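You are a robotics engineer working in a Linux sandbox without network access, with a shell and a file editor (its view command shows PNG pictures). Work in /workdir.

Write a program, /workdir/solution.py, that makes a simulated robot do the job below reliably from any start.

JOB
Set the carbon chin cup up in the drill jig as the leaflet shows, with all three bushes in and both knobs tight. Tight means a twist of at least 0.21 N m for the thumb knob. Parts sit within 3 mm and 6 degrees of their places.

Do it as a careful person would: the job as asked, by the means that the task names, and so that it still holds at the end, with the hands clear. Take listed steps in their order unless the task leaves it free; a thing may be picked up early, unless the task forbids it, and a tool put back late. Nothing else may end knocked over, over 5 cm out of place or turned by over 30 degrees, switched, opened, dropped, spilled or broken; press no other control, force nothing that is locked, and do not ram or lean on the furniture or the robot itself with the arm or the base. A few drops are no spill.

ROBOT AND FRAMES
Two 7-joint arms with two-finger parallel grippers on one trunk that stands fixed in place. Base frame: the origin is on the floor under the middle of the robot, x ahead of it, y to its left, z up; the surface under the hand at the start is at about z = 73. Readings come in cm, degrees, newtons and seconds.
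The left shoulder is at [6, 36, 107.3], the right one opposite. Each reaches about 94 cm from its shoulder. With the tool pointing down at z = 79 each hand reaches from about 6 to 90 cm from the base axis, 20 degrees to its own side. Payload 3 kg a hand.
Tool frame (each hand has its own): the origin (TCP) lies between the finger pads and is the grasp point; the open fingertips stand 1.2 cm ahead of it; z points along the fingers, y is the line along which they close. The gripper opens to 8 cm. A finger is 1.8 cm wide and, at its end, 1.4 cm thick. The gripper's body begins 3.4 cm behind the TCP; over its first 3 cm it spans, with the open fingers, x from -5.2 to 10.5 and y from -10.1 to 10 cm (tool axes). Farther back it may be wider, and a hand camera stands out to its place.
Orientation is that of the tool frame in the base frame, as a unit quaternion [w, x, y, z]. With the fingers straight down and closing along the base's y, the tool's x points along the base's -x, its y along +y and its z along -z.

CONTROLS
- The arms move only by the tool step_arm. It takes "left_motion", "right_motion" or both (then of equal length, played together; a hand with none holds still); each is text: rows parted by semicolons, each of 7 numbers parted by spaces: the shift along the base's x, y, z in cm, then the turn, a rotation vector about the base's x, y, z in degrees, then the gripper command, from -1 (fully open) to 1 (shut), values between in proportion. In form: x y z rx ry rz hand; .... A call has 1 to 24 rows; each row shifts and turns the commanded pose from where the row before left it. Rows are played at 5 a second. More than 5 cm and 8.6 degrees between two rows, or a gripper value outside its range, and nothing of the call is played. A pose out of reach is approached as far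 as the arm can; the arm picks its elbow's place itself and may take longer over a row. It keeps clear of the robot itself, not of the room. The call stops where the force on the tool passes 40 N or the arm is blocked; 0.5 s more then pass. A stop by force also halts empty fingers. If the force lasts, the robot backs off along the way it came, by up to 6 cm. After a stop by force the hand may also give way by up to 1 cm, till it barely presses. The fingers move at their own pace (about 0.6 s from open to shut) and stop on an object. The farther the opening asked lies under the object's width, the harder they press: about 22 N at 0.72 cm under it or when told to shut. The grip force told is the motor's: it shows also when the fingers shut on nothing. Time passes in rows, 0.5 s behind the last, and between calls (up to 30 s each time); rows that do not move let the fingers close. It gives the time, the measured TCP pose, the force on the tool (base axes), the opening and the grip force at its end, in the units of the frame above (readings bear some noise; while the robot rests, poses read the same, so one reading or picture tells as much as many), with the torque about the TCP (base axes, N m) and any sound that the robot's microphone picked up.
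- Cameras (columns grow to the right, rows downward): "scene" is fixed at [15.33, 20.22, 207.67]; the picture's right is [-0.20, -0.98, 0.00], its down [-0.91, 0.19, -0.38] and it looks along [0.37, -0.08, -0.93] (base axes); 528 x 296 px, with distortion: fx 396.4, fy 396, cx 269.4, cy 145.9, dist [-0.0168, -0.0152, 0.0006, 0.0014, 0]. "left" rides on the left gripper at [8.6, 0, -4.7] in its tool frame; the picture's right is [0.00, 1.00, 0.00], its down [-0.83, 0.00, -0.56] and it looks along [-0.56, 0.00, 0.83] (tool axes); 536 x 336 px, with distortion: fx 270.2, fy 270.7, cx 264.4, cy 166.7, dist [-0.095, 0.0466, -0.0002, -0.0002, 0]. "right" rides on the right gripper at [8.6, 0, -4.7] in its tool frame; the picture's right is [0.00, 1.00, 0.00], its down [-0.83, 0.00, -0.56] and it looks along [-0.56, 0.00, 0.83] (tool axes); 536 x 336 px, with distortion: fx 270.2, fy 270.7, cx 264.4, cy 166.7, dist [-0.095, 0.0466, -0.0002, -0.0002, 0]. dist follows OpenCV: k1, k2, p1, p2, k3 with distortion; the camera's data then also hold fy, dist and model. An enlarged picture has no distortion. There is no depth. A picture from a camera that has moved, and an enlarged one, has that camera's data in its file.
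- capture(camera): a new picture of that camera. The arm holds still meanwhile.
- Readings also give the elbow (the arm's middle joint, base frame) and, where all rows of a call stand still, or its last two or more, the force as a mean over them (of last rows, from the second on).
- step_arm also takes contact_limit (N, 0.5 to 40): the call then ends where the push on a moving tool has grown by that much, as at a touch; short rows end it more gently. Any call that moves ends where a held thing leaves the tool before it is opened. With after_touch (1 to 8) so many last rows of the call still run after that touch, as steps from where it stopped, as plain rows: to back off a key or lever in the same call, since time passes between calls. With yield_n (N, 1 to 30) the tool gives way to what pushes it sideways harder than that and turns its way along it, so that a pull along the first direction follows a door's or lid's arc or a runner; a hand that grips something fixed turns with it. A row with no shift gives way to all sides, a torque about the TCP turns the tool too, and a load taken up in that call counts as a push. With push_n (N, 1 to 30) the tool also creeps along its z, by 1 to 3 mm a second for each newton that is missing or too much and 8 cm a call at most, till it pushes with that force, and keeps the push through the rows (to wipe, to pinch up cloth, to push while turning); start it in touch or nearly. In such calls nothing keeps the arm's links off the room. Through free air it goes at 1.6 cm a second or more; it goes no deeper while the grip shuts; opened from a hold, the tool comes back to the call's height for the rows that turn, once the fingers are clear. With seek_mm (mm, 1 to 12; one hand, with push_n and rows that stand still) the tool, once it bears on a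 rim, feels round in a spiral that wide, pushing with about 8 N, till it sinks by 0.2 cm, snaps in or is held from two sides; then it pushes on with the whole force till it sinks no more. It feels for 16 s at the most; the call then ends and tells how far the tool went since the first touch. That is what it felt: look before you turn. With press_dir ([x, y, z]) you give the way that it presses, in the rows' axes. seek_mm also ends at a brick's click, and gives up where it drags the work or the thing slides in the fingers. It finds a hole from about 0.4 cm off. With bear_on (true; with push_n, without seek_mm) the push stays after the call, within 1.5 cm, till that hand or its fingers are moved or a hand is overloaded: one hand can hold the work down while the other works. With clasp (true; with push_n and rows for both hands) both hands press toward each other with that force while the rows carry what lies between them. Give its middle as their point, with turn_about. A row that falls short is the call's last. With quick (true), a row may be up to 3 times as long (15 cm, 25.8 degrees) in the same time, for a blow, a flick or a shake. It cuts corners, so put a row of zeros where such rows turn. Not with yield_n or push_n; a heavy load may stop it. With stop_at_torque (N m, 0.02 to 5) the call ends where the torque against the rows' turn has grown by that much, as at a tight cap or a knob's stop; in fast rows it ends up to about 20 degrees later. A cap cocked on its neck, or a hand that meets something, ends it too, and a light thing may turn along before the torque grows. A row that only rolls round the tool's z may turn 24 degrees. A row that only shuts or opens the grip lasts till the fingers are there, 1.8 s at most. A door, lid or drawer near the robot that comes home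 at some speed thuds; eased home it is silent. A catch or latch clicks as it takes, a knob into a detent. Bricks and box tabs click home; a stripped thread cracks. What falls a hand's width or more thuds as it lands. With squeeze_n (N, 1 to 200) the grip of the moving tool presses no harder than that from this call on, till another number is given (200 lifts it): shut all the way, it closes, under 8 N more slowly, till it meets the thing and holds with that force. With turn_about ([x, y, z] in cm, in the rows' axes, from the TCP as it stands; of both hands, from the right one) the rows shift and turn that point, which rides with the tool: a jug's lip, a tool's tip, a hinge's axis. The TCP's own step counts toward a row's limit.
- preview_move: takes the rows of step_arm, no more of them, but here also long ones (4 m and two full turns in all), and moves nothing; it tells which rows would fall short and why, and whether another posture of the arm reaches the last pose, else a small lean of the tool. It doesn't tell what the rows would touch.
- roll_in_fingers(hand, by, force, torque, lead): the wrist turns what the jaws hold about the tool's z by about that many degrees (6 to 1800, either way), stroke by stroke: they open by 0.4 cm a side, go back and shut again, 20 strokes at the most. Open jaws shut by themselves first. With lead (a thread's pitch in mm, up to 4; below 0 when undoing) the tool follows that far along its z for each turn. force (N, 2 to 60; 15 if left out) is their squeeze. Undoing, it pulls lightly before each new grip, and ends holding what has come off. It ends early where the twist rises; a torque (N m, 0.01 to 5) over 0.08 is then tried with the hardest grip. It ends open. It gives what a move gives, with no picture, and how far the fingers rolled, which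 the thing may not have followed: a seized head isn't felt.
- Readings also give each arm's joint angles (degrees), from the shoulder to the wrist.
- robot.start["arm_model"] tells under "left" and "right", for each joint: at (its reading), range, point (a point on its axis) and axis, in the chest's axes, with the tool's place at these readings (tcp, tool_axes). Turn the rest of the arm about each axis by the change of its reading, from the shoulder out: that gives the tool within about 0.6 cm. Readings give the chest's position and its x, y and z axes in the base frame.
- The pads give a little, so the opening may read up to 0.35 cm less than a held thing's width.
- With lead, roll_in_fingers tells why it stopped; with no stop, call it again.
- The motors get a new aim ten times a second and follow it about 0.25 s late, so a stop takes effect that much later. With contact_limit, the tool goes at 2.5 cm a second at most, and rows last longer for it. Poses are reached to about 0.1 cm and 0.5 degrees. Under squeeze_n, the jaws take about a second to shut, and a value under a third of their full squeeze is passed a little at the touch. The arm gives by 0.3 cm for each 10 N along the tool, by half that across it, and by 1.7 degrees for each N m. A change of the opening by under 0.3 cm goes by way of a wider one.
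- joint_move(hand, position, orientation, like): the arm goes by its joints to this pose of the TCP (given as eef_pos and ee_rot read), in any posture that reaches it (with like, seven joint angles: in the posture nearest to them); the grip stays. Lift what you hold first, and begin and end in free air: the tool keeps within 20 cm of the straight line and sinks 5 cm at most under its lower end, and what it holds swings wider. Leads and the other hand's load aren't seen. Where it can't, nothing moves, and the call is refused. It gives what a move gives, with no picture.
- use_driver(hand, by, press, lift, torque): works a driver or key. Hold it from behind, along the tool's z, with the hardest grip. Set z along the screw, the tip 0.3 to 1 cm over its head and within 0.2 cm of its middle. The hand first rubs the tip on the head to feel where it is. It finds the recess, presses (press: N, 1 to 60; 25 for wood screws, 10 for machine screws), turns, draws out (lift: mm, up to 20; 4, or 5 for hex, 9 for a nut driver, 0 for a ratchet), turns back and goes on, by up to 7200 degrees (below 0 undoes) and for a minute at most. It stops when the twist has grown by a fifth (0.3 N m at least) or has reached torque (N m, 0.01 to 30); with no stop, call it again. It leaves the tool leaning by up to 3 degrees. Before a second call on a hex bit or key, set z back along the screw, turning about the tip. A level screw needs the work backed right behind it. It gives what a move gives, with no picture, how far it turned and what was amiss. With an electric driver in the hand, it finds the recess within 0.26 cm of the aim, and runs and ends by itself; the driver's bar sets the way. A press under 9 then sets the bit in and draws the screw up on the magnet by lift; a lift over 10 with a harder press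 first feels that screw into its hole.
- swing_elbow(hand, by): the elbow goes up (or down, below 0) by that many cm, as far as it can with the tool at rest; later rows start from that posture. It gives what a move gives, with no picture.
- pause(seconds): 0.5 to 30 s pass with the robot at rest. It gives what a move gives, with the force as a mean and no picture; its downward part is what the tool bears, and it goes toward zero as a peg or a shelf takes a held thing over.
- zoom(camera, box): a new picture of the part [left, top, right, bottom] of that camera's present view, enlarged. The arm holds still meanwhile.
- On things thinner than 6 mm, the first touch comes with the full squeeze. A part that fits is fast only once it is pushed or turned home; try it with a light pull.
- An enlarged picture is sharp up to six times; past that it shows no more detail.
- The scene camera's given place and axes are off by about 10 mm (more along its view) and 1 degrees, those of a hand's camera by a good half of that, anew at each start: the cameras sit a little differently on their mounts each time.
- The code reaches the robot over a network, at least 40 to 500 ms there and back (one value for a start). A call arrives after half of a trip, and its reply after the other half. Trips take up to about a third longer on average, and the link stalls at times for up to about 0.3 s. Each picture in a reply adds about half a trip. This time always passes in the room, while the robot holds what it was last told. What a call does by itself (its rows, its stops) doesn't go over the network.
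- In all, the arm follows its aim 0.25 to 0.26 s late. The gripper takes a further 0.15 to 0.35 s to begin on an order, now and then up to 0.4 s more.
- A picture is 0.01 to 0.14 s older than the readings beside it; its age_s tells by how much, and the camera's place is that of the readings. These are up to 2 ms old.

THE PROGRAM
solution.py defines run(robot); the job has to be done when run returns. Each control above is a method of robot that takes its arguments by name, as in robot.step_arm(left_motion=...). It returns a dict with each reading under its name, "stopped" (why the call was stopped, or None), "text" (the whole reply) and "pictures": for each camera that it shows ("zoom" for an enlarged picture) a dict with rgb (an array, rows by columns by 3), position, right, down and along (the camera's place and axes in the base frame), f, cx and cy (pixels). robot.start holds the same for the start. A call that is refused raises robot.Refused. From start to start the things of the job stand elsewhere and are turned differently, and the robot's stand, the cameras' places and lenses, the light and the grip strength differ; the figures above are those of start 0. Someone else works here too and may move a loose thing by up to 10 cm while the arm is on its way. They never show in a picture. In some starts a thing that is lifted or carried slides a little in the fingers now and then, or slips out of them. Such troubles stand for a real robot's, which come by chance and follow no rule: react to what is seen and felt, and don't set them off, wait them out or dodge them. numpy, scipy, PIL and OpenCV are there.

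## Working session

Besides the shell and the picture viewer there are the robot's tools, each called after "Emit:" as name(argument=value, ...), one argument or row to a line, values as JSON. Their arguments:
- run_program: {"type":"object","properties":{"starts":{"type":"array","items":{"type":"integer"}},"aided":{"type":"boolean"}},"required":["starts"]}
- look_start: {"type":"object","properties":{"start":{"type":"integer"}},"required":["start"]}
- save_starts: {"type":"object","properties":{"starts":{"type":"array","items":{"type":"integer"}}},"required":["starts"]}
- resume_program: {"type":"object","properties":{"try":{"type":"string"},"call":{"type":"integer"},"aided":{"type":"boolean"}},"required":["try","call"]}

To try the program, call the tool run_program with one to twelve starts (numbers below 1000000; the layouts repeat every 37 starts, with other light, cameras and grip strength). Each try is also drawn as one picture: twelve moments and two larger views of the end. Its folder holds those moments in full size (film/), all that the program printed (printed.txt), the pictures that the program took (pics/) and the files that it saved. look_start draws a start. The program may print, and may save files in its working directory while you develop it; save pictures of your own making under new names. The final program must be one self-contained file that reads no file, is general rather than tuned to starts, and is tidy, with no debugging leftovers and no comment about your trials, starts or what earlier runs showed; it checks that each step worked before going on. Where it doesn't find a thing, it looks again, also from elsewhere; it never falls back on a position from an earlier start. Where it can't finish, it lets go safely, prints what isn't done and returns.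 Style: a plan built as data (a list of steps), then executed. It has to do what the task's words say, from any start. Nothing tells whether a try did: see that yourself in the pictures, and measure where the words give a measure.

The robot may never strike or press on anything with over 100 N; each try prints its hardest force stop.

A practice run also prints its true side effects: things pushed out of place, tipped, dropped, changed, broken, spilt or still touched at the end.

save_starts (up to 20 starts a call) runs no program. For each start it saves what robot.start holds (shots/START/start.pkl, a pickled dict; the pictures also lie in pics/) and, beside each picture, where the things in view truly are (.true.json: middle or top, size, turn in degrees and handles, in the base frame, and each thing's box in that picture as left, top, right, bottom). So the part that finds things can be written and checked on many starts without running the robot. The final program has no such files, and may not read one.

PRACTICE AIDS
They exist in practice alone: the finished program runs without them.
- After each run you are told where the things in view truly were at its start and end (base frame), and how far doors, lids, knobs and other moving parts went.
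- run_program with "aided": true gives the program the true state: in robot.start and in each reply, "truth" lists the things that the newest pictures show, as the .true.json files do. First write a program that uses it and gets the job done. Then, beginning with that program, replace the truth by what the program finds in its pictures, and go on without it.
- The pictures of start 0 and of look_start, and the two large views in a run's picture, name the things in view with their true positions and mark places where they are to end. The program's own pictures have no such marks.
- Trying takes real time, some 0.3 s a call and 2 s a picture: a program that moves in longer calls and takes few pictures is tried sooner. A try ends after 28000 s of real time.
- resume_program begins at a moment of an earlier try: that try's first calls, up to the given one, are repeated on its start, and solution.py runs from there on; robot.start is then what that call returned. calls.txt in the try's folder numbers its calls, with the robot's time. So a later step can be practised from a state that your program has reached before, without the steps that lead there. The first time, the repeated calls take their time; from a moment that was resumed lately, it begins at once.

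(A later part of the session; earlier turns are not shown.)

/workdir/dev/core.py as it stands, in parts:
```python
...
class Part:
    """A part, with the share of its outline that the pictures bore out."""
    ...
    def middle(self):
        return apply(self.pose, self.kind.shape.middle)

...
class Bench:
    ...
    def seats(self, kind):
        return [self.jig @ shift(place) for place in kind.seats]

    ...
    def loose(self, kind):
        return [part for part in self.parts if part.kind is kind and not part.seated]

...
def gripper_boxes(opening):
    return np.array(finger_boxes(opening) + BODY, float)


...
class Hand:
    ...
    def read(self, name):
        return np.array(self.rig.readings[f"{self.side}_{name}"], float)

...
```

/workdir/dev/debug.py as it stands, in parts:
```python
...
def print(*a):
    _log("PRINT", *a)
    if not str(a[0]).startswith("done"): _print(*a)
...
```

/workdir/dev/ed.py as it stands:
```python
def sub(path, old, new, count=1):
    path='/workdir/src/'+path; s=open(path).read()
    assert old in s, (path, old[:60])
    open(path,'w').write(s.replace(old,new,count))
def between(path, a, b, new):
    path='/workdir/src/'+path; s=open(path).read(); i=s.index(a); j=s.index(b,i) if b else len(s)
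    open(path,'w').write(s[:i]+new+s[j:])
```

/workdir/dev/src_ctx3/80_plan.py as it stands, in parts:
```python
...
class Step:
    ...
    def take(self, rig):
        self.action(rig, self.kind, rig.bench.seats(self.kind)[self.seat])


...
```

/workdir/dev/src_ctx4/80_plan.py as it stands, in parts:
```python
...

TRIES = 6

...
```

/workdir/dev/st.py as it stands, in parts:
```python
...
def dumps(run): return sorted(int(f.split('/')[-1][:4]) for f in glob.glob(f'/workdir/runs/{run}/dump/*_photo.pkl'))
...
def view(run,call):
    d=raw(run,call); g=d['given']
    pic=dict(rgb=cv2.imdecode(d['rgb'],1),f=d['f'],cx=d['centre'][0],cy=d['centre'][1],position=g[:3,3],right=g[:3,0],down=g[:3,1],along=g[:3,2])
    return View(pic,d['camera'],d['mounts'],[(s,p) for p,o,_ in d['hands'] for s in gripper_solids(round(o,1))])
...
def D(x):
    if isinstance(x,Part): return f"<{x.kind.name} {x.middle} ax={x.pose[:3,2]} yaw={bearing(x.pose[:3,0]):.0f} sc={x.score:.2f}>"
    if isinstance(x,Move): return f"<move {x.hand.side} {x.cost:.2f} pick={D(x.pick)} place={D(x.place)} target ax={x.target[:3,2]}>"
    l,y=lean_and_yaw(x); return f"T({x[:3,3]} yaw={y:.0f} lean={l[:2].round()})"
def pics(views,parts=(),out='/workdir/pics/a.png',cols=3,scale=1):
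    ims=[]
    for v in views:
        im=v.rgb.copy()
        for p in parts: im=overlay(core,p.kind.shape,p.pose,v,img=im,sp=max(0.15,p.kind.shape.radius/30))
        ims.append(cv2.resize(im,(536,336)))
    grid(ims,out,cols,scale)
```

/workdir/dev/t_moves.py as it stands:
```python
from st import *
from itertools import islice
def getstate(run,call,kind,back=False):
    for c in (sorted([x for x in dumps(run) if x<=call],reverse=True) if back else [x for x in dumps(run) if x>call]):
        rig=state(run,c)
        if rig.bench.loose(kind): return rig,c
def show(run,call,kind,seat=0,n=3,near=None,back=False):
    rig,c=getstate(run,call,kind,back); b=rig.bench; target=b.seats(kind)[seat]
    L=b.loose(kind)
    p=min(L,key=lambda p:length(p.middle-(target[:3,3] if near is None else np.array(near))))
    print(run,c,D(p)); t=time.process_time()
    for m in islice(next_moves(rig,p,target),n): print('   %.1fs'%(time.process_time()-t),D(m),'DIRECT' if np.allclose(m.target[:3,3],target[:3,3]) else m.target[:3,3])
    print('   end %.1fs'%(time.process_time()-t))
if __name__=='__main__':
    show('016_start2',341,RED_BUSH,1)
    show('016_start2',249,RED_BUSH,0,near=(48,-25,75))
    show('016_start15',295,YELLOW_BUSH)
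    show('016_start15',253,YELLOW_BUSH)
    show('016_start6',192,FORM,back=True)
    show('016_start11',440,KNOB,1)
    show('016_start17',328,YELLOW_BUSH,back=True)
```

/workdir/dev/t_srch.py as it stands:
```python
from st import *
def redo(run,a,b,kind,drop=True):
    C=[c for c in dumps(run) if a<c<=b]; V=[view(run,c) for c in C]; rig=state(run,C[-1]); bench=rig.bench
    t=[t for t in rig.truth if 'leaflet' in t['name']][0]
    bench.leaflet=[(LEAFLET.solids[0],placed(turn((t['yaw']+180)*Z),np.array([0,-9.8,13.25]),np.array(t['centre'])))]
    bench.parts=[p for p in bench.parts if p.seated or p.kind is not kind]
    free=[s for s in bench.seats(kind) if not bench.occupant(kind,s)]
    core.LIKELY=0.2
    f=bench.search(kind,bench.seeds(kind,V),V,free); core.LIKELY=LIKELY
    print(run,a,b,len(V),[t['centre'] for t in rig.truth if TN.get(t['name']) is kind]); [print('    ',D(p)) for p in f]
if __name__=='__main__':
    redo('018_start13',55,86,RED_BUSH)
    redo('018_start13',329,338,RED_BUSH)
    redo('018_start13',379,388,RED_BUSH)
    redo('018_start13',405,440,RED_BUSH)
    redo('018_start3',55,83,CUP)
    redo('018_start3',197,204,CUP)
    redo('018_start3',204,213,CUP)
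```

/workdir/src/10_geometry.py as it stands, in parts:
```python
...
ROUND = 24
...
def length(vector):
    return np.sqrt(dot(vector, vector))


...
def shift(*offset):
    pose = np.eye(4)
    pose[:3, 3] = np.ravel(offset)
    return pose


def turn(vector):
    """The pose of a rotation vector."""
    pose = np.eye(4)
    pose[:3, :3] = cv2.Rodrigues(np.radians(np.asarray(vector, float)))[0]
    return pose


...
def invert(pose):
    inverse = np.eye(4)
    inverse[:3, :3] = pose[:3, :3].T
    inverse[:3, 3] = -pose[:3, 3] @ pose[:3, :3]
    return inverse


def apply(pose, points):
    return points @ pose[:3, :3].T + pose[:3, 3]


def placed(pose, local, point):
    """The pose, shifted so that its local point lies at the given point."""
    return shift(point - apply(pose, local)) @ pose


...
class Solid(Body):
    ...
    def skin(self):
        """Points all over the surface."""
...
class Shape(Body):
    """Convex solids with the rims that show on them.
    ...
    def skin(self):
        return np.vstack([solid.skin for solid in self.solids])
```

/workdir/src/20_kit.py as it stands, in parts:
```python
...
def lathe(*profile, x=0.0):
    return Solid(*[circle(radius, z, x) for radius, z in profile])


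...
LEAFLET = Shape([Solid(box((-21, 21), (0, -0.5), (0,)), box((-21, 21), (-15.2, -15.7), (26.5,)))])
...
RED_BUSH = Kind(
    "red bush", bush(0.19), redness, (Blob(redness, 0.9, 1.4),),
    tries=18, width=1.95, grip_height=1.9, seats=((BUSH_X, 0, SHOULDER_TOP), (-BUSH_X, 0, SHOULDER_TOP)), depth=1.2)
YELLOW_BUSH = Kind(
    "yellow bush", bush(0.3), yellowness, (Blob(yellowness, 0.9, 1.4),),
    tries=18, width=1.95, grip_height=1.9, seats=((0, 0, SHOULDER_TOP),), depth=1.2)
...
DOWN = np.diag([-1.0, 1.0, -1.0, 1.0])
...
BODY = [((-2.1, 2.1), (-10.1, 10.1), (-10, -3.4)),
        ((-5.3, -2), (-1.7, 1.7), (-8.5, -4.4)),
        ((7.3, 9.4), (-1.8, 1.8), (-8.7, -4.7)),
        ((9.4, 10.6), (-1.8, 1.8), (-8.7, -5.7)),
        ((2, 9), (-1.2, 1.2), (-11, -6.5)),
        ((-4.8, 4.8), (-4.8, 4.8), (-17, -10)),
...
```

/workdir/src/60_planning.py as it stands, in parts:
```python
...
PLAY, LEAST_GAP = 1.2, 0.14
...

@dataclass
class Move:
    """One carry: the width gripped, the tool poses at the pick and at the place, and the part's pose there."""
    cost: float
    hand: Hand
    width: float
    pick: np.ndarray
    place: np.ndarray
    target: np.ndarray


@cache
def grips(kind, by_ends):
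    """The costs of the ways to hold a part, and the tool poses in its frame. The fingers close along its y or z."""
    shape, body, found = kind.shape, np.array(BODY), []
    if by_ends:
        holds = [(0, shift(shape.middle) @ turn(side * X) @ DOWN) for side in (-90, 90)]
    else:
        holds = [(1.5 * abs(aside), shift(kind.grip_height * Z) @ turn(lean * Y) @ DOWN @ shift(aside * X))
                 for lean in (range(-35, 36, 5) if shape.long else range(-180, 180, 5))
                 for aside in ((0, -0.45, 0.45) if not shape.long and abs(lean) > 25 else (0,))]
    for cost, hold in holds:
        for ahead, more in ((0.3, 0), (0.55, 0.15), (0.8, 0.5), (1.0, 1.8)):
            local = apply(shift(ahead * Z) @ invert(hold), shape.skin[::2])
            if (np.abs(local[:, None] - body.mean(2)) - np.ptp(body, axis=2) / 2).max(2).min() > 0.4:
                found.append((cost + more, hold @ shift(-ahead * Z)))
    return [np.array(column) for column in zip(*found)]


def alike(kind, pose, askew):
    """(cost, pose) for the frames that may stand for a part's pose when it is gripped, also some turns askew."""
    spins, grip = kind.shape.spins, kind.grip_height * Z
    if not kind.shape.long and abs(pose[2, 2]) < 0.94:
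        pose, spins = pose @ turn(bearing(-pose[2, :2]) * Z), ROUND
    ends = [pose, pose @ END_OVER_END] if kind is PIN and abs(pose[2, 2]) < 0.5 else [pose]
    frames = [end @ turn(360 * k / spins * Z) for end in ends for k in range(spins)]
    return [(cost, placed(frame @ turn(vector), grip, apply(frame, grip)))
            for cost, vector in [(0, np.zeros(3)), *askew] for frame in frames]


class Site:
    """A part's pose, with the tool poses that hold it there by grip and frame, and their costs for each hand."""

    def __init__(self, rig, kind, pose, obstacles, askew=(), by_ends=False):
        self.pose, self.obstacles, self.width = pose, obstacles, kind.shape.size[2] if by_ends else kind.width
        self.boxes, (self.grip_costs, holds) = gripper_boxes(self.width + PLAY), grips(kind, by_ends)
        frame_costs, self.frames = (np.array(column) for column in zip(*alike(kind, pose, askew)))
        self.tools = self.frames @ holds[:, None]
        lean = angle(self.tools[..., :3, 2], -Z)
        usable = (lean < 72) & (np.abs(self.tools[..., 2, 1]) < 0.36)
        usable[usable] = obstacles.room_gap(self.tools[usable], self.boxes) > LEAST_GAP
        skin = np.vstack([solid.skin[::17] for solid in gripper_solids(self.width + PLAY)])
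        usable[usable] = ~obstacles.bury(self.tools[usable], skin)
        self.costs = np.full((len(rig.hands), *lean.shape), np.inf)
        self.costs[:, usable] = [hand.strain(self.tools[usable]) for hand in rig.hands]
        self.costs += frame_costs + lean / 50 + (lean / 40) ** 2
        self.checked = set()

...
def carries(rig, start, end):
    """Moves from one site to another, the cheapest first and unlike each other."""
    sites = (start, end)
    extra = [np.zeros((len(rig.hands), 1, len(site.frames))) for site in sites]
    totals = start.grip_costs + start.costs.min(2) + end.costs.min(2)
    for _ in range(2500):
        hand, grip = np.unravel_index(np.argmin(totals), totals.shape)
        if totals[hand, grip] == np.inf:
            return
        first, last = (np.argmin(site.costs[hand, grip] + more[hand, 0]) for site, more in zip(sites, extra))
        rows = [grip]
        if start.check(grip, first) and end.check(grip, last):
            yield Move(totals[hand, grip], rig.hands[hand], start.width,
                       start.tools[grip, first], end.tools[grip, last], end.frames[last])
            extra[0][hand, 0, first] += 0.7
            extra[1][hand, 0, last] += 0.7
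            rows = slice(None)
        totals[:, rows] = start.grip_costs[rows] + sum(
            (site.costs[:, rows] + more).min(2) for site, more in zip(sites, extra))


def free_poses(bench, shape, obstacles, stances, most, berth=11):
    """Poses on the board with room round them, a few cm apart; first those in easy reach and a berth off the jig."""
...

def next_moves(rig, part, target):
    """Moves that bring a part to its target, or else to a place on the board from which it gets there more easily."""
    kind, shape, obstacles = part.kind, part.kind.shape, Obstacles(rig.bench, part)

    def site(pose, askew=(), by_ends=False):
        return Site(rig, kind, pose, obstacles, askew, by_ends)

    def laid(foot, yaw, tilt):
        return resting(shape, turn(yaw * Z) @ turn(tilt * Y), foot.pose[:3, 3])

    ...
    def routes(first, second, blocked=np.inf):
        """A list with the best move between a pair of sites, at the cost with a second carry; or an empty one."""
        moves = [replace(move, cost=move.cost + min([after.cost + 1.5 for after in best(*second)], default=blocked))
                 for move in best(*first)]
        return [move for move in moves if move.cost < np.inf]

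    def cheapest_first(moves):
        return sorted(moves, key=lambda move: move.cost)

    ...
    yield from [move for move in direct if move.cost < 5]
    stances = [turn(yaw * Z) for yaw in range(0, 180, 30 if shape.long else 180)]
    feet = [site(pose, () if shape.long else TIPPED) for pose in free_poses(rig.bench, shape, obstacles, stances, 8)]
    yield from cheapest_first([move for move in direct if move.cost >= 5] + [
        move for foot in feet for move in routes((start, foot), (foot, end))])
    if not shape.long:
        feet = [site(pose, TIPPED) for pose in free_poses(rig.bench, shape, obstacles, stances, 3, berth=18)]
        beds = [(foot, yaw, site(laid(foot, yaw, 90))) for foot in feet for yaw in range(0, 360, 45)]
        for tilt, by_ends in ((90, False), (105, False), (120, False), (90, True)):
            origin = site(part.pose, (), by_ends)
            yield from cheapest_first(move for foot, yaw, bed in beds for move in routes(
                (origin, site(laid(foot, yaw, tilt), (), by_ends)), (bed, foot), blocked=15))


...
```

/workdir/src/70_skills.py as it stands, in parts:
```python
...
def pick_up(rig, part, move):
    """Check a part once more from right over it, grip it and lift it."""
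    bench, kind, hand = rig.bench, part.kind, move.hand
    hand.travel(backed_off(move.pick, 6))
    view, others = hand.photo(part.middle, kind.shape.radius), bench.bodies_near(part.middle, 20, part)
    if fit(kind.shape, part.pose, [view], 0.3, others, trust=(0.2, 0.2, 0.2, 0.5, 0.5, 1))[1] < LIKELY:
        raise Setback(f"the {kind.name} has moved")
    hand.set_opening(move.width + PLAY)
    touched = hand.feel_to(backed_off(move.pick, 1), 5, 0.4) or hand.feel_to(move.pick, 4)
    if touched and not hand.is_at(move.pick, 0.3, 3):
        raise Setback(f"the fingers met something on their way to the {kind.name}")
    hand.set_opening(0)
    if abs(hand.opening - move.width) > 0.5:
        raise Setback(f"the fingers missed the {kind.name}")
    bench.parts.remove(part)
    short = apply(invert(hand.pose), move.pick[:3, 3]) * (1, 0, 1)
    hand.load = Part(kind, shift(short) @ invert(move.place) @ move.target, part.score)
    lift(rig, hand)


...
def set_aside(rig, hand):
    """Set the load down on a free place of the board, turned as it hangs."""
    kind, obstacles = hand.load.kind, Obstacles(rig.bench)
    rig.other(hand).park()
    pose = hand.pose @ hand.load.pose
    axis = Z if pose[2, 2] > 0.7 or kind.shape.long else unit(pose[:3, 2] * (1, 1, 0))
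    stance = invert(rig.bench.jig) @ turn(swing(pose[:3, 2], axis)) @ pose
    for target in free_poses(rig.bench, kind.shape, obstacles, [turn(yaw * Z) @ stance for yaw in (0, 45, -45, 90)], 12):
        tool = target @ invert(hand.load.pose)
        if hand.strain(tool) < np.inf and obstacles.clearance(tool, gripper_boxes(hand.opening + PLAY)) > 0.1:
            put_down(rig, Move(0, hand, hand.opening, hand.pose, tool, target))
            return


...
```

```bash
cd /workdir && grep -n "PRINT\|> survey\|> look_around\|< search\|> pick_up\|NO REACH" runs/018_start11/log.txt | sed -n '28,80p' | cut -c1-330; dev/py dev/t_insp.py 2>&1 | head -8
```

```text
464:[  502.1 # 271]     < search [<yellow bush mid=[77.85  0.92 75.22] tilt=0 yaw=-0 sc=0.80 err=[0.05 0.02 0.02] ttilt=0 tyaw=1.0>] cpu=1.0
468:[  502.1 # 272]   > pick_up <yellow bush mid=[77.85  0.92 75.22] tilt=0 yaw=-0 sc=0.80 err=[0.05 0.02 0.02] ttilt=0 tyaw=1.0> <move left cost=3.39 pick=T([77.79  0.96 76.67] yaw=-30 lean=[-3. -4.]) place=T([64.33  7.07 83.68] yaw=-75 lean=[-5. -1.])>
474:[  509.3 # 274] PRINT yellow bush into the template: the yellow bush has moved
486:[  518.1 # 280]     < search [] cpu=0.4
487:[  518.1 # 280]     > look_around [77.85  0.92 75.22]
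499:[  535.7 # 290]       < search [<yellow bush mid=[72.6   8.96 75.21] tilt=0 yaw=0 sc=0.61 err=[ 0.   -0.04  0.01] ttilt=0 tyaw=4.0>, <yellow bush mid=[61.53 13.44 78.21] tilt=87 yaw=-4 sc=0.39 err=[-11.07   4.44   3.01] ttilt=0 tyaw=4.0>] cpu=3.9
506:[  535.7 # 290] PRINT yellow bush into the template: the yellow bush is not where it was seen
521:[  555.2 # 298]     < search [<yellow bush mid=[72.61  9.01 75.27] tilt=0 yaw=0 sc=0.77 err=[0.01 0.01 0.07] ttilt=0 tyaw=4.0>] cpu=1.3
525:[  555.2 # 299]   > pick_up <yellow bush mid=[72.61  9.01 75.27] tilt=0 yaw=0 sc=0.77 err=[0.01 0.01 0.07] ttilt=0 tyaw=4.0> <move left cost=1.28 pick=T([72.61  9.01 76.72] yaw=-165 lean=[-0.  0.]) place=T([64.34  7.01 83.69] yaw=-75 lean=[ 0. -0.])>
540:[  573.5 # 307] PRINT yellow bush into the template: the yellow bush left the fingers
546:[  578.5 # 310]   > look_around [68.86  8.02 88.95]
556:[  590.1 # 319]     < search [<yellow bush mid=[63.05 16.11 77.32] tilt=6 yaw=0 sc=0.70 err=[-7.55  5.21  2.42] ttilt=90 tyaw=18.0>, <yellow bush mid=[70.68 10.96 74.89] tilt=90 yaw=-60 sc=0.39 err=[ 0.08  0.06 -0.01] ttilt=90 tyaw=18.0>] cpu=5.9
572:[  615.9 # 326]     < search [] cpu=2.1
573:[  615.9 # 326]     > look_around [63.05 16.11 77.32]
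583:[  631.9 # 335]       < search [<yellow bush mid=[70.29 11.9  74.83] tilt=8 yaw=0 sc=0.46 err=[-0.31  1.   -0.07] ttilt=90 tyaw=18.0>, <yellow bush mid=[50.39 12.43 74.32] tilt=87 yaw=-0 sc=0.38 err=[-20.21   1.53  -0.58] ttilt=90 tyaw=18.0>] cpu=4.5
590:[  631.9 # 335] PRINT yellow bush into the template: the yellow bush is not where it was seen
602:[  649.3 # 341]     < search [<yellow bush mid=[70.66 10.91 75.02] tilt=90 yaw=131 sc=0.75 err=[0.06 0.01 0.12] ttilt=90 tyaw=18.0>] cpu=1.4
607:[  649.3 # 341] PRINT yellow bush into the template: there is no way to grip the yellow bush
619:[  673.0 # 347]     < search [<yellow bush mid=[70.65 10.89 74.95] tilt=90 yaw=121 sc=0.76 err=[ 0.05 -0.01  0.05] ttilt=90 tyaw=18.0>] cpu=1.3
624:[  673.0 # 347] PRINT yellow bush into the template: there is no way to grip the yellow bush
629:[  689.4 # 349] PRINT not done: yellow bush into the template; right red bush into the template; left knob on its stud; left knob run down; left knob tight; right knob on its stud; right knob run down; right knob tight; whole jig checked
gain 1
dowel pin       n= 14 score min/5%/med 0.66 0.67 0.71  xy mean/max 0.055 0.11  z 0.030 0.10 yaw 0.0 0.0
green form      n=  9 score min/5%/med 0.83 0.84 0.86  xy mean/max 0.044 0.09  z 0.059 0.10 yaw 0.3 0.4
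chin cup        n= 12 score min/5%/med 0.56 0.59 0.71  xy mean/max 0.116 0.21  z 0.049 0.09 yaw 0.8 1.4
drill template  n=  5 score min/5%/med 0.69 0.73 0.80  xy mean/max 0.067 0.11  z 0.039 0.10 yaw 0.2 0.4
red bush        n=  8 score min/5%/med 0.77 0.77 0.81  xy mean/max 0.054 0.08  z 0.077 0.12 yaw 0.0 0.0
yellow bush     n=  6 score min/5%/med 0.81 0.81 0.82  xy mean/max 0.047 0.09  z 0.082 0.12 yaw 0.0 0.0
thumb knob      n=  6 score min/5%/med 0.66 0.67 0.76  xy mean/max 0.065 0.13  z 0.051 0.07 yaw 0.0 0.0
```

```bash
cd /workdir && cat > dev/t_a.py <<'E'
from t_srch import *
redo('018_start11',280,290,YELLOW_BUSH)
redo('018_start11',310,319,YELLOW_BUSH)
redo('018_start11',326,335,YELLOW_BUSH)
C=[c for c in dumps('018_start11') if 310<c<=319 or 326<c<=335]
pics([view('018_start11',c) for c in C])
E
dev/py dev/t_a.py
```

```text
018_start11 280 290 3 [[72.6, 9.0, 75.2]]
     <yellow bush [72.6   8.98 75.2 ] ax=[ 0. -0.  1.] yaw=0 sc=0.61>
     <yellow bush [52.45  2.65 75.34] ax=[-0.75 -0.02  0.67] yaw=180 sc=0.25>
018_start11 310 319 3 [[70.6, 10.9, 74.9]]
     <yellow bush [70.65 10.91 74.92] ax=[-0.39  0.92 -0.07] yaw=-63 sc=0.47>
     <yellow bush [52.17  2.85 74.61] ax=[-0.76  0.02  0.65] yaw=-180 sc=0.29>
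     <yellow bush [52.7  11.52 75.16] ax=[-0.74 -0.03  0.67] yaw=180 sc=0.27>
018_start11 326 335 3 [[70.6, 10.9, 74.9]]
     <yellow bush [50.41 12.39 74.73] ax=[ 1.   -0.01  0.04] yaw=-0 sc=0.33>
```

View /workdir/pics/a.png

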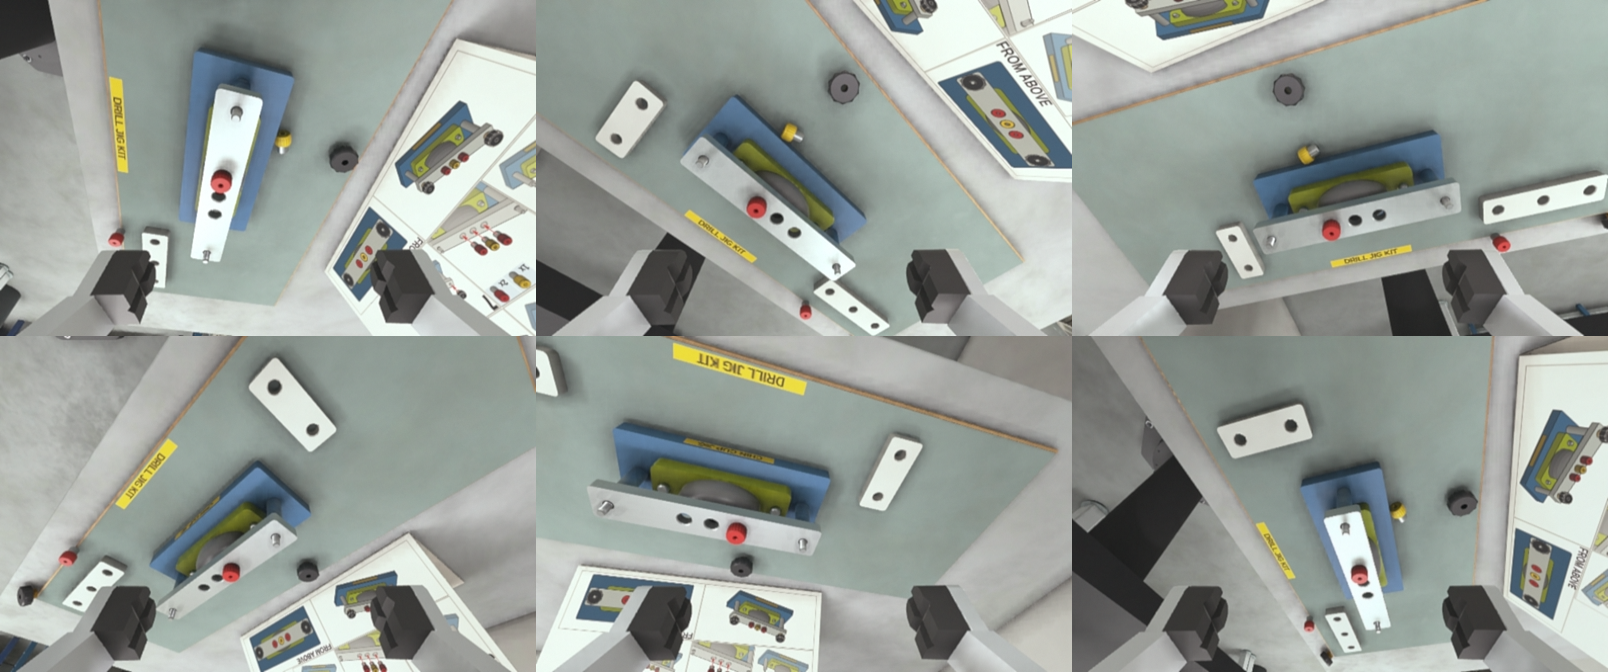

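```bash
cd /workdir && cp -r src dev/src_ctx5 && dev/py - <<'E'
import sys; sys.path.insert(0,'dev')
from ed import *
f='60_planning.py'
between(f,'@dataclass\nclass Move','def alike','''@dataclass
class Move:
    """One carry: the tool poses at the pick and the place, the part's pose there, and the width gripped, give or take."""
    cost: float
    hand: Hand
    pick: np.ndarray
    place: np.ndarray
    target: np.ndarray
    width: float
    slack: float = 0.5


@cache
def grips(kind):
    """The costs of the ways to hold a part, and the tool poses in its frame. The fingers close along its y."""
    shape, body, found = kind.shape, np.array(BODY), []
    for lean in range(-35, 36, 5) if shape.long else range(-180, 180, 5):
        for aside in (0, -0.45, 0.45) if not shape.long and abs(lean) > 25 else (0,):
            for ahead, cost in ((0.3, 0), (0.55, 0.15), (0.8, 0.5), (1.0, 1.8)):
                hold = shift(kind.grip_height * Z) @ turn(lean * Y) @ DOWN @ shift(aside, 0, -ahead)
                local = apply(invert(hold), shape.skin[::2])
                if (np.abs(local[:, None] - body.mean(2)) - np.ptp(body, axis=2) / 2).max(2).min() > 0.4:
                    found.append((cost + 1.5 * abs(aside), hold))
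    return [np.array(column) for column in zip(*found)]


@cache
def lump(kind):
    """A stand-in for a small part that lies any way: an upright round body about its middle."""
    radius = length(kind.shape.corners - kind.shape.middle).max()
    shape = Shape([lathe((radius, -radius), (radius, radius))], spins=ROUND)
    return replace(kind, shape=shape, width=2 * radius, grip_height=0.0)


''')
sub(f,'''    def __init__(self, rig, kind, pose, obstacles, askew=(), by_ends=False):
        self.pose, self.obstacles, self.width = pose, obstacles, kind.shape.size[2] if by_ends else kind.width
        self.boxes, (self.grip_costs, holds) = gripper_boxes(self.width + PLAY), grips(kind, by_ends)''','''    def __init__(self, rig, kind, pose, obstacles, askew=()):
        self.pose, self.obstacles, self.width = pose, obstacles, kind.width
        self.boxes, (self.grip_costs, holds) = gripper_boxes(self.width + PLAY), grips(kind)''')
sub(f,'''            yield Move(totals[hand, grip], rig.hands[hand], start.width,
                       start.tools[grip, first], end.tools[grip, last], end.frames[last])''','''            yield Move(totals[hand, grip], rig.hands[hand],
                       start.tools[grip, first], end.tools[grip, last], end.frames[last], start.width)''')
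sub(f,'''    def site(pose, askew=(), by_ends=False):
        return Site(rig, kind, pose, obstacles, askew, by_ends)''','''    def site(pose, askew=()):
        return Site(rig, kind, pose, obstacles, askew)''')
sub(f,'''        for tilt, by_ends in ((90, False), (105, False), (120, False), (90, True)):
            origin = site(part.pose, (), by_ends)
            yield from cheapest_first(move for foot, yaw, bed in beds for move in routes(
                (origin, site(laid(foot, yaw, tilt), (), by_ends)), (bed, foot), blocked=15))
''','''        for tilt in (90, 105, 120):
            yield from cheapest_first(move for foot, yaw, bed in beds for move in routes(
                (start, site(laid(foot, yaw, tilt))), (bed, foot), blocked=15))
        yield from snatches(rig, part, obstacles)
''')
sub(f,'def next_moves(','''def snatches(rig, part, obstacles):
    """Moves that take a small part out of a tight spot, however the fingers fit round it."""
    bench, shape = rig.bench, part.kind.shape

    def site(pose):
        return Site(rig, lump(part.kind), placed(bench.jig, np.zeros(3), apply(pose, shape.middle)), obstacles)

    start = site(part.pose)
    for pose in free_poses(bench, shape, obstacles, [invert(bench.jig) @ part.pose], 3, berth=18):
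        for move in islice(carries(rig, start, site(pose)), 2):
            yield replace(move, target=move.place @ invert(move.pick) @ part.pose, slack=move.width - 0.5)


def next_moves(''')
f='70_skills.py'
sub(f,'if abs(hand.opening - move.width) > 0.5:','if abs(hand.opening - move.width) > move.slack:')
sub(f,'Move(0, hand, hand.opening, hand.pose, tool, target)','Move(0, hand, hand.pose, tool, target, hand.opening)')
sub('80_plan.py','TRIES = 6','TRIES = 10')
s=open('dev/t_moves.py').read()
s=s.replace("    L=b.loose(kind)\n","    L=b.loose(kind); fixleaf(rig)\n").replace("def getstate","def fixleaf(rig):\n    t=[t for t in rig.truth if 'leaflet' in t['name']]\n    if t: rig.bench.leaflet=[(LEAFLET.solids[0],placed(turn((t[0]['yaw']+180)*Z),np.array([0,-9.8,13.25]),np.array(t[0]['centre'])))]\ndef getstate")
open('dev/t_moves.py','w').write(s)
E
dev/build.sh; cat > dev/t_a.py <<'E'
from t_moves import *
show('018_start11',342,YELLOW_BUSH,n=4)
rig,c=getstate('018_start13',322,RED_BUSH); fixleaf(rig); b=rig.bench
b.parts=[p for p in b.parts if p.seated or p.kind is not RED_BUSH]
p=Part(RED_BUSH,placed(turn(90*Y),RED_BUSH.shape.middle,np.array([78.36,-9.6,73.98])),.7); b.parts.append(p)
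t=time.process_time()
for m in islice(next_moves(rig,p,b.seats(RED_BUSH)[1]),4): print('   %.1fs'%(time.process_time()-t),D(m),m.target[:3,3],m.width)
E
dev/py dev/t_a.py
```

```text
018_start11 344 <yellow bush [70.66 10.91 75.02] ax=[-0.3   0.95  0.  ] yaw=131 sc=0.75>
   13.6s <move left 6.35 pick=T([70.87 10.91 75.8 ] yaw=-180 lean=[-0. 15.]) place=T([ 64.23 -22.85  75.78] yaw=-45 lean=[-11. -11.]) target ax=[-0.46 -0.89  0.  ]> [ 64.95 -21.88  75.01]
   13.7s <move left 7.10 pick=T([70.87 10.91 75.8 ] yaw=-180 lean=[-0. 15.]) place=T([ 64.27 -22.82  75.78] yaw=-60 lean=[-13.  -8.]) target ax=[-0.67 -0.74  0.  ]> [ 65.22 -22.07  75.01]
   13.9s <move left 7.75 pick=T([70.93 10.91 75.77] yaw=-180 lean=[-0. 20.]) place=T([ 70.18 -19.8   75.76] yaw=-45 lean=[-14. -14.]) target ax=[-0.46 -0.89  0.  ]> [ 70.95 -18.88  75.01]
   14.0s <move left 8.53 pick=T([70.93 10.91 75.77] yaw=-180 lean=[-0. 20.]) place=T([ 70.13 -19.85  75.76] yaw=-30 lean=[-10. -17.]) target ax=[-0.21 -0.98  0.  ]> [ 70.64 -18.77  75.01]
   end 14.0s
   12.4s <move left 16.71 pick=T([78.92 -9.6  74.89] yaw=-180 lean=[ -0. -35.]) place=T([55.3  27.53 75.98] yaw=-90 lean=[35. -0.]) target ax=[0. 1. 0.]> [55.3  25.73 75.06] 1.95
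   12.4s <move left 16.88 pick=T([78.92 -9.6  74.89] yaw=-180 lean=[ -0. -35.]) place=T([51.3  24.54 75.98] yaw=-90 lean=[35. -0.]) target ax=[0. 1. 0.]> [51.3  22.73 75.06] 1.95
   12.4s <move left 16.93 pick=T([78.92 -9.6  74.89] yaw=-180 lean=[ -0. -35.]) place=T([51.3  30.54 75.98] yaw=-90 lean=[35. -0.]) target ax=[0. 1. 0.]> [51.3  28.73 75.06] 1.95
   12.4s <move left 17.46 pick=T([78.92 -9.6  74.89] yaw=-180 lean=[ -0. -35.]) place=T([51.3  29.42 75.98] yaw=90 lean=[-35.   0.]) target ax=[-0. -1.  0.]> [51.3  31.23 75.06] 1.95
```

Emit:
run_program(
  starts=[13,3,11,4],
  aided=true,
)

```text
start 13: the program ran to its end; ended at 1128 s after 428 calls; force stops 0; side effects: none; picture: runs/019_start13/film.png
truly, at the start (base frame, cm): dowel pin middle [60.2, 23.4, 75.8], turned 81.0 degrees; dowel pin middle [50.6, -15.9, 75.8], turned -26.0 degrees; green form middle [71.0, 12.0, 76.1], turned -110.0 degrees; carbon chin cup middle [47.5, 3.5, 75.5], turned 144.0 degrees; drill template middle [78.1, -33.6, 74.4], turned -70.0 degrees; red drill bush middle [78.4, -9.6, 73.9], turned -90.0 degrees; yellow drill bush middle [67.0, -33.3, 75.2], turned 109.0 degrees; red drill bush middle [46.4, -42.8, 74.2], turned -39.0 degrees; thumb knob middle [57.9, -23.9, 75.1], turned 29.0 degrees; thumb knob middle [64.8, -23.6, 75.1], turned 134.0 degrees; drill jig base middle [59.3, -3.0, 78.7], turned -90.0 degrees; drill jig kit board middle [60.8, -3.0, 74.2], turned -90.0 degrees; drill jig leaflet middle [89.8, 2.9, 86.3], turned -89.0 degrees
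truly, at the end (base frame, cm): dowel pin middle [59.3, 3.4, 76.5], turned 50.0 degrees; dowel pin middle [59.3, -9.4, 76.5], turned 2.0 degrees; green form middle [59.3, -3.0, 78.2], turned -90.0 degrees; carbon chin cup middle [59.4, -3.0, 79.2], turned 89.0 degrees; drill template middle [59.3, -3.0, 81.6], turned -90.0 degrees; red drill bush middle [78.4, -9.6, 73.9], turned -90.0 degrees; yellow drill bush middle [67.0, -33.3, 75.2], turned 109.0 degrees; red drill bush middle [46.4, -42.8, 74.2], turned -39.0 degrees; thumb knob middle [57.9, -23.9, 75.1], turned 29.0 degrees; thumb knob middle [64.8, -23.6, 75.1], turned 134.0 degrees
left red bush into the template: the fingers met something on their way to the red bush
left red bush into the template: the fingers met something on their way to the red bush
left red bush into the template: the fingers met something on their way to the red bush
left red bush into the template: the fingers met something on their way to the red bush
left red bush into the template: the fingers met something on their way to the red bush
left red bush into the template: the fingers met something on their way to the red bush
left red bush into the template: the fingers met something on their way to the red bush
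left red bush into the template: the fingers met something on their way to the red bush
left red bush into the template: the fingers met something on their way to the red bush
left red bush into the template: the fingers met something on their way to the red bush
not done: left red bush into the template; yellow bush into the template; right red bush into the template; left knob on its stud; left knob run down; left knob tight; right knob on its stud; right knob run down; right knob tight; whole jig checked
t=1128 calls=428 cpu=253

start 3: the program ran to its end; ended at 1470 s after 557 calls; force stops 0; side effects: none; picture: runs/019_start3/film.png
truly, at the start (base frame, cm): dowel pin middle [82.7, 29.5, 75.8], turned 88.0 degrees; dowel pin middle [55.4, 28.7, 75.8], turned -34.0 degrees; green form middle [74.4, 44.3, 76.1], turned -84.0 degrees; carbon chin cup middle [60.2, 36.6, 75.5], turned 26.0 degrees; drill template middle [75.9, -19.8, 74.6], turned 99.0 degrees; red drill bush middle [58.4, -33.6, 74.2], turned 50.0 degrees; yellow drill bush middle [52.0, -11.1, 73.9], turned -63.0 degrees; red drill bush middle [53.9, -5.7, 74.2], turned 91.0 degrees; thumb knob middle [55.4, -28.4, 75.1], turned 42.0 degrees; thumb knob middle [67.4, -32.1, 74.2], turned 104.0 degrees; drill jig base middle [69.3, 7.0, 78.7], turned -90.0 degrees; drill jig kit board middle [70.8, 7.0, 74.2], turned -90.0 degrees; drill jig leaflet middle [100.1, 18.4, 86.3], turned -92.0 degrees
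truly, at the end (base frame, cm): dowel pin middle [69.3, 0.6, 76.5], turned 58.0 degrees; dowel pin middle [69.3, 13.4, 76.5], turned -80.0 degrees; green form middle [69.3, 7.0, 78.2], turned -90.0 degrees; carbon chin cup middle [69.2, 7.1, 79.2], turned -90.0 degrees; drill template middle [69.2, 7.0, 81.6], turned 90.0 degrees; red drill bush middle [69.2, 4.3, 82.2], turned 4.0 degrees; yellow drill bush middle [69.3, 7.0, 82.2], turned -79.0 degrees; red drill bush middle [69.2, 9.7, 82.2], turned 120.0 degrees; thumb knob middle [69.2, -2.8, 83.3], turned 156.0 degrees; thumb knob middle [69.3, 16.8, 83.3], turned 46.0 degrees
left knob on its stud: the thumb knob left the fingers
the knob took a twist of 0.38 N m
the knob took a twist of 0.33 N m
t=1470 calls=557 cpu=201

start 11: the program ran to its end; ended at 1346 s after 552 calls; force stops 0; side effects: none; picture: runs/019_start11/film.png
truly, at the start (base frame, cm): dowel pin middle [74.5, 3.3, 75.8], turned 160.0 degrees; dowel pin middle [76.3, 26.5, 75.8], turned -101.0 degrees; green form middle [77.5, 38.8, 76.1], turned 95.0 degrees; carbon chin cup middle [48.2, 4.4, 75.2], turned -127.0 degrees; drill template middle [77.0, -26.7, 74.6], turned -104.0 degrees; red drill bush middle [46.4, -6.0, 74.2], turned 12.0 degrees; yellow drill bush middle [77.8, 0.9, 75.2], turned 1.0 degrees; red drill bush middle [50.0, -12.2, 75.2], turned -24.0 degrees; thumb knob middle [78.6, 10.8, 75.1], turned 26.0 degrees; thumb knob middle [48.7, -29.5, 74.4], turned -71.0 degrees; drill jig base middle [64.3, 7.0, 78.7], turned -90.0 degrees; drill jig kit board middle [65.8, 7.0, 74.2], turned -90.0 degrees
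truly, at the end (base frame, cm): dowel pin middle [64.3, 13.5, 76.5], turned -79.0 degrees; dowel pin middle [64.3, 0.7, 76.5], turned -115.0 degrees; green form middle [64.3, 7.0, 78.2], turned 90.0 degrees; carbon chin cup middle [64.4, 7.0, 79.2], turned -89.0 degrees; drill template middle [64.3, 7.1, 81.6], turned -90.0 degrees; red drill bush middle [64.3, 9.8, 82.2], turned 70.0 degrees; yellow drill bush middle [64.3, 7.1, 82.2], turned -42.0 degrees; red drill bush middle [64.3, 4.4, 82.2], turned 70.0 degrees; thumb knob middle [64.2, 16.8, 83.3], turned -63.0 degrees; thumb knob middle [64.3, -2.8, 83.3], turned 11.0 degrees
chin cup on the form: the chin cup left the fingers
right red bush into the template: the red bush left the fingers
the knob took a twist of 0.38 N m
the knob took a twist of 0.34 N m
t=1346 calls=552 cpu=187

start 4: the program ran to its end; ended at 1307 s after 491 calls; force stops 0; side effects: none; picture: runs/019_start4/film.png
truly, at the start (base frame, cm): dowel pin middle [55.1, 29.6, 75.8], turned -99.0 degrees; dowel pin middle [56.3, 18.6, 75.8], turned -100.0 degrees; green form middle [75.7, 12.9, 76.1], turned 73.0 degrees; carbon chin cup middle [48.2, 4.7, 75.2], turned 109.0 degrees; drill template middle [82.4, -29.2, 74.6], turned -164.0 degrees; red drill bush middle [55.1, -3.1, 75.2], turned 21.0 degrees; yellow drill bush middle [62.2, -38.6, 75.2], turned 28.0 degrees; red drill bush middle [58.4, -43.1, 74.2], turned 117.0 degrees; thumb knob middle [77.2, -20.8, 75.1], turned 97.0 degrees; thumb knob middle [66.7, -20.6, 75.1], turned -148.0 degrees; drill jig base middle [64.3, -3.0, 78.7], turned -90.0 degrees; drill jig kit board middle [65.8, -3.0, 74.2], turned -90.0 degrees
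truly, at the end (base frame, cm): dowel pin middle [64.2, 3.4, 76.5], turned -145.0 degrees; dowel pin middle [64.2, -9.4, 76.5], turned -15.0 degrees; green form middle [64.3, -3.0, 78.2], turned 90.0 degrees; carbon chin cup middle [64.3, -3.1, 79.2], turned 90.0 degrees; drill template middle [64.2, -3.0, 81.6], turned -90.0 degrees; red drill bush middle [64.2, -0.3, 82.2], turned -39.0 degrees; yellow drill bush middle [64.2, -3.0, 82.2], turned 58.0 degrees; red drill bush middle [64.2, -5.7, 82.2], turned 103.0 degrees; thumb knob middle [64.2, -12.8, 83.3], turned 84.0 degrees; thumb knob middle [64.2, 6.8, 83.3], turned -173.0 degrees
the knob took a twist of 0.33 N m
the knob took a twist of 0.33 N m
t=1307 calls=491 cpu=164
```

```bash
cd /workdir && n=$(grep -n "fingers met" runs/019_start13/log.txt | head -1 | cut -d: -f1); sed -n "$((n-14)),$((n+6))p" runs/019_start13/log.txt | cut -c1-330; grep "> pick_up <red" runs/019_start13/log.txt | cut -c130-330; grep -B1 "! pick_up" runs/019_start13/log.txt | grep step_arm | cut -c1-260
```

```text
[  537.1 # 248]       . zoom {'camera': 'right', 'box': [202.8, 127.9, 329.9, 207.6]}
[  537.1 # 248]     < search [<red bush mid=[78.35 -9.59 74.  ] tilt=90 yaw=-180 sc=0.85 err=[-0.05  0.01  0.1 ] ttilt=90 tyaw=-90.0>] cpu=0.8
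[  537.1 # 248]         pic 21 inspect
[  537.1 # 248]   < inspect <red bush mid=[78.35 -9.59 74.  ] tilt=90 yaw=-180 sc=0.85 err=[-0.05  0.01  0.1 ] ttilt=90 tyaw=-90.0> cpu=1.6
[  537.1 # 248]     sits False <red bush mid=[78.35 -9.59 74.  ] tilt=90 yaw=-180 sc=0.85 err=[-0.05  0.01  0.1 ] ttilt=90 tyaw=-90.0> miss=22.73 90.1
[  537.1 # 248]   > travel right T([ 54. -58. 100.] yaw=0 lean=[ 0. -0.])
[  548.1 # 249]       . step_arm {'right_motion': 21} T([ 54.15 -58.01 100.23] yaw=-0 lean=[-0. -0.]) w=8.00 g=0 F=[ 0.1 -0.1 -0.1] M=[-0.01  0.   -0.01] q=[ -5   2 -20 128   1  51 -25] 
[  548.1 # 250]   > pick_up <red bush mid=[78.35 -9.59 74.  ] tilt=90 yaw=-180 sc=0.85 err=[-0.05  0.01  0.1 ] ttilt=90 tyaw=-90.0> <move left cost=16.54 pick=T([78.91 -9.59 74.91] yaw=-180 lean=[  0. -35.]) place=T([57.34 24.54 75.93] yaw=-90 lean=[35. -0.])>
[  548.1 # 250]     > travel left T([78.91 -9.59 80.91] yaw=-180 lean=[  0. -35.])
[  554.4 # 251]         . step_arm {'left_motion': 24} T([74.51  0.14 99.86] yaw=-147 lean=[  0. -28.]) w=7.93 g=0 F=[ 0.4  0.2 -0.8] M=[-0.05 -0.03  0.04] q=[ 26  34   3  89 -27  35 -99] 
[  558.6 # 252]         . step_arm {'left_motion': 16} T([78.75 -9.72 81.03] yaw=-180 lean=[ -0. -35.]) w=7.93 g=0 F=[ 0.1  0.  -1.3] M=[-0.02  0.01  0.02] q=[  32   70    2   54  -40   32 -117] 
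[  558.6 # 253]       . zoom {'camera': 'left', 'box': [186.7, 201.9, 344.1, 300.6]}
[  561.1 # 254]       . step_arm {'left_motion': 1} T([78.76 -9.71 81.04] yaw=-180 lean=[ -0. -35.]) w=3.18 g=0 F=[-1.  -0.4 -0.2] M=[-0.01 -0.02  0.  ] q=[  32   70    2   54  -40   32 -117] 
[  564.9 # 255]       . step_arm {'left_motion': 13, 'contact_limit': 5} T([79.28 -9.95 77.3 ] yaw=-180 lean=[ -1. -36.]) w=3.18 g=0 F=[-0.2  0.  -0.3] M=[-0.01  0.01 -0.01] q=[  33   78    1   45  -39   31 -118] STOP row 13 (left hand): the arm was blocked (forearm on something outside)
[  564.9 # 255]   ! pick_up: the fingers met something on their way to the red bush
[  564.9 # 255] ! seat: the fingers met something on their way to the red bush
[  564.9 # 255] PRINT left red bush into the template: the fingers met something on their way to the red bush
[  564.9 # 255] > recover
[  564.9 # 255]   > let_go left
[  566.4 # 256]       . step_arm {'left_motion': 1} T([79.29 -9.93 77.37] yaw=-180 lean=[ -1. -36.]) w=4.15 g=0 F=[-0.4  1.2 -0.5] M=[ 0.01 -0.01 -0.03] q=[  33   78    1   46  -39   31 -117] 
[  568.9 # 257]       . step_arm {'left_motion': 8} T([79.34 -9.87 83.58] yaw=-180 lean=[ -1. -36.]) w=4.15 g=0 F=[ 0.1 -0.7 -0.3] M=[-0.04  0.01  0.  ] q=[  32   68    2   55  -40   32 -118] 
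0> <move left cost=16.54 pick=T([78.91 -9.59 74.91] yaw=-180 lean=[  0. -35.]) place=T([57.34 24.54 75.93] yaw=-90 lean=[35. -0.])>
0> <move left cost=16.69 pick=T([78.96 -9.59 74.83] yaw=-180 lean=[  0. -35.]) place=T([57.34 24.54 75.93] yaw=-90 lean=[35. -0.])>
0> <move left cost=16.66 pick=T([78.96 -9.59 74.85] yaw=-180 lean=[  0. -35.]) place=T([57.34 24.54 75.93] yaw=-90 lean=[35. -0.])>
0> <move left cost=16.56 pick=T([78.93 -9.57 74.89] yaw=-180 lean=[  0. -35.]) place=T([57.34 24.54 75.93] yaw=-90 lean=[35. -0.])>
0> <move left cost=16.60 pick=T([78.93 -9.59 74.88] yaw=-180 lean=[  0. -35.]) place=T([57.34 24.54 75.93] yaw=-90 lean=[35. -0.])>
0> <move left cost=16.63 pick=T([78.95 -9.59 74.86] yaw=-180 lean=[  0. -35.]) place=T([57.34 24.54 75.93] yaw=-90 lean=[35. -0.])>
0> <move left cost=16.60 pick=T([78.94 -9.58 74.88] yaw=-180 lean=[  0. -35.]) place=T([57.34 24.54 75.93] yaw=-90 lean=[35. -0.])>
<move left cost=16.73 pick=T([78.98 -9.59 74.82] yaw=-180 lean=[  0. -35.]) place=T([57.34 24.54 75.93] yaw=-90 lean=[35. -0.])>
<move left cost=16.63 pick=T([78.97 -9.58 74.86] yaw=-180 lean=[  0. -35.]) place=T([57.34 24.54 75.93] yaw=-90 lean=[35. -0.])>
0> <move left cost=16.60 pick=T([78.93 -9.59 74.88] yaw=-180 lean=[  0. -35.]) place=T([57.34 24.54 75.93] yaw=-90 lean=[35. -0.])>
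[  564.9 # 255]       . step_arm {'left_motion': 13, 'contact_limit': 5} T([79.28 -9.95 77.3 ] yaw=-180 lean=[ -1. -36.]) w=3.18 g=0 F=[-0.2  0.  -0.3] M=[-0.01  0.01 -0.01] q=[  33   78    1   45  -39   31 -118] STOP row 13 (left hand): the arm was blocked (f
[  622.9 # 273]       . step_arm {'left_motion': 13, 'contact_limit': 5} T([79.27 -9.88 77.41] yaw=-180 lean=[ -1. -36.]) w=3.12 g=0 F=[ 0.5 -0.1  0.9] M=[0.01 0.09 0.04] q=[  36   77   -5   47  -31   30 -120] STOP row 13 (left hand): the arm was blocked (fore
[  681.3 # 291]       . step_arm {'left_motion': 13, 'contact_limit': 5} T([79.36 -9.82 77.47] yaw=-180 lean=[ -0. -36.]) w=3.20 g=0 F=[ 0.5  0.4 -1. ] M=[0.02 0.02 0.01] q=[  38   78   -9   47  -25   29 -123] STOP row 13 (left hand): the arm was blocked (fore
[  742.5 # 310]       . step_arm {'left_motion': 13, 'contact_limit': 5} T([79.34 -9.7  77.16] yaw=-179 lean=[ -0. -36.]) w=3.20 g=0 F=[ 0.1 -1.4 -1. ] M=[0.01 0.   0.  ] q=[  29   79   10   44  -50   34 -115] STOP row 13 (left hand): the arm was blocked (fore
[  801.5 # 329]       . step_arm {'left_motion': 13, 'contact_limit': 5} T([79.36 -9.93 77.25] yaw=-180 lean=[ -1. -36.]) w=3.19 g=0 F=[ 0.  -0.1 -1.1] M=[ 0.   -0.02  0.  ] q=[  31   78    6   44  -45   32 -116] STOP row 13 (left hand): the arm was blocked (f
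[  862.3 # 347]       . step_arm {'left_motion': 13, 'contact_limit': 5} T([79.57 -9.87 77.32] yaw=-179 lean=[ -0. -36.]) w=3.15 g=0 F=[0.3 0.1 0.6] M=[0.01 0.   0.06] q=[  33   79    1   43  -38   32 -118] STOP row 13 (left hand): the arm was blocked (forearm
[  924.6 # 366]       . step_arm {'left_motion': 13, 'contact_limit': 5} T([ 79.27 -10.02  77.48] yaw=-179 lean=[ -1. -36.]) w=3.14 g=0 F=[-0.2 -0.9  0.4] M=[0.03 0.   0.01] q=[  36   78   -5   46  -32   30 -120] STOP row 13 (left hand): the arm was blocked (f
[  983.4 # 384]       . step_arm {'left_motion': 13, 'contact_limit': 5} T([79.21 -9.99 77.54] yaw=-180 lean=[ -1. -36.]) w=3.17 g=0 F=[-0.2  0.  -0.4] M=[-0.03 -0.03 -0.06] q=[  38   77   -9   48  -25   28 -122] STOP row 13 (left hand): the arm was blocked (f
[ 1049.4 # 405]       . step_arm {'left_motion': 12, 'contact_limit': 4} T([ 79.36 -10.01  77.11] yaw=-180 lean=[ -1. -35.]) w=3.15 g=0 F=[-0.7 -0.3 -0.4] M=[0.01 0.01 0.  ] q=[  29   80   10   43  -49   34 -116] STOP row 2 (left hand): the arm was blocked (fo
[ 1112.5 # 423]       . step_arm {'left_motion': 13, 'contact_limit': 5} T([79.15 -9.95 77.23] yaw=-180 lean=[ -1. -36.]) w=3.14 g=0 F=[-0.8  0.6 -0.6] M=[-0.01 -0.07 -0.04] q=[  31   78    6   46  -45   32 -116] STOP row 13 (left hand): the arm was blocked (f
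```

```bash
cd /workdir && cat dev/t_post.py | head -50; ls runs/019_start13/film | head -20; grep -h "blocked" runs/01*/log.txt | sed -E 's/.*STOP//' | sed -E 's/row [0-9]+//' | sort | uniq -c
```

```text
from st import *
import re
rig=state('017_start2',199); rows=[]
for f in glob.glob('/workdir/runs/01[5-9]_*/log.txt')+glob.glob('/workdir/runs/02*_*/log.txt'):
    for l in open(f):
        m=re.search(r"step_arm \{'(left|right)_motion.*T\(\[([^\]]*)\] yaw=(\S+) lean=\[([^\]]*)\]\).*q=\[([^\]]*)\]",l)
        if m:
            T=tool_at(np.array(m[2].split(),float),float(m[3]),np.append(np.array(m[4].split(),float),0)); q=np.array(m[5].split(),float)
            h=rig.hands[m[1]=='right']; rows.append([*h.posture(T),*q,h.sign,*T[:3,3]])
A=np.array(rows); print(len(A))
for lo,hi in ((-35,-25),(-25,-10),(-10,5),(5,20),(20,35),(35,50),(50,70),(70,100),(100,180)):
    s=(A[:,9]>=lo)&(A[:,9]<hi)
    if s.any(): print(lo,hi,s.sum(),'q6',A[s,9].mean().round(),'bend',np.percentile(A[s,2],[5,50,95]),'twist',np.percentile(A[s,1],[5,50,95]),'|q5|',np.percentile(abs(A[s,8]),[5,50,95]),'roll-q7',np.percentile(A[s,3]-A[s,10],[5,50,95]))
print(A[A[:,9]<5][::4].round())
00_0s.png
01_45s.png
02_72s.png
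03_120s.png
04_206s.png
05_261s.png
06_377s.png
07_468s.png
08_654s.png
09_907s.png
10_1009s.png
11_1128s.png
     10   (left hand): the arm was blocked (forearm on something outside)
```

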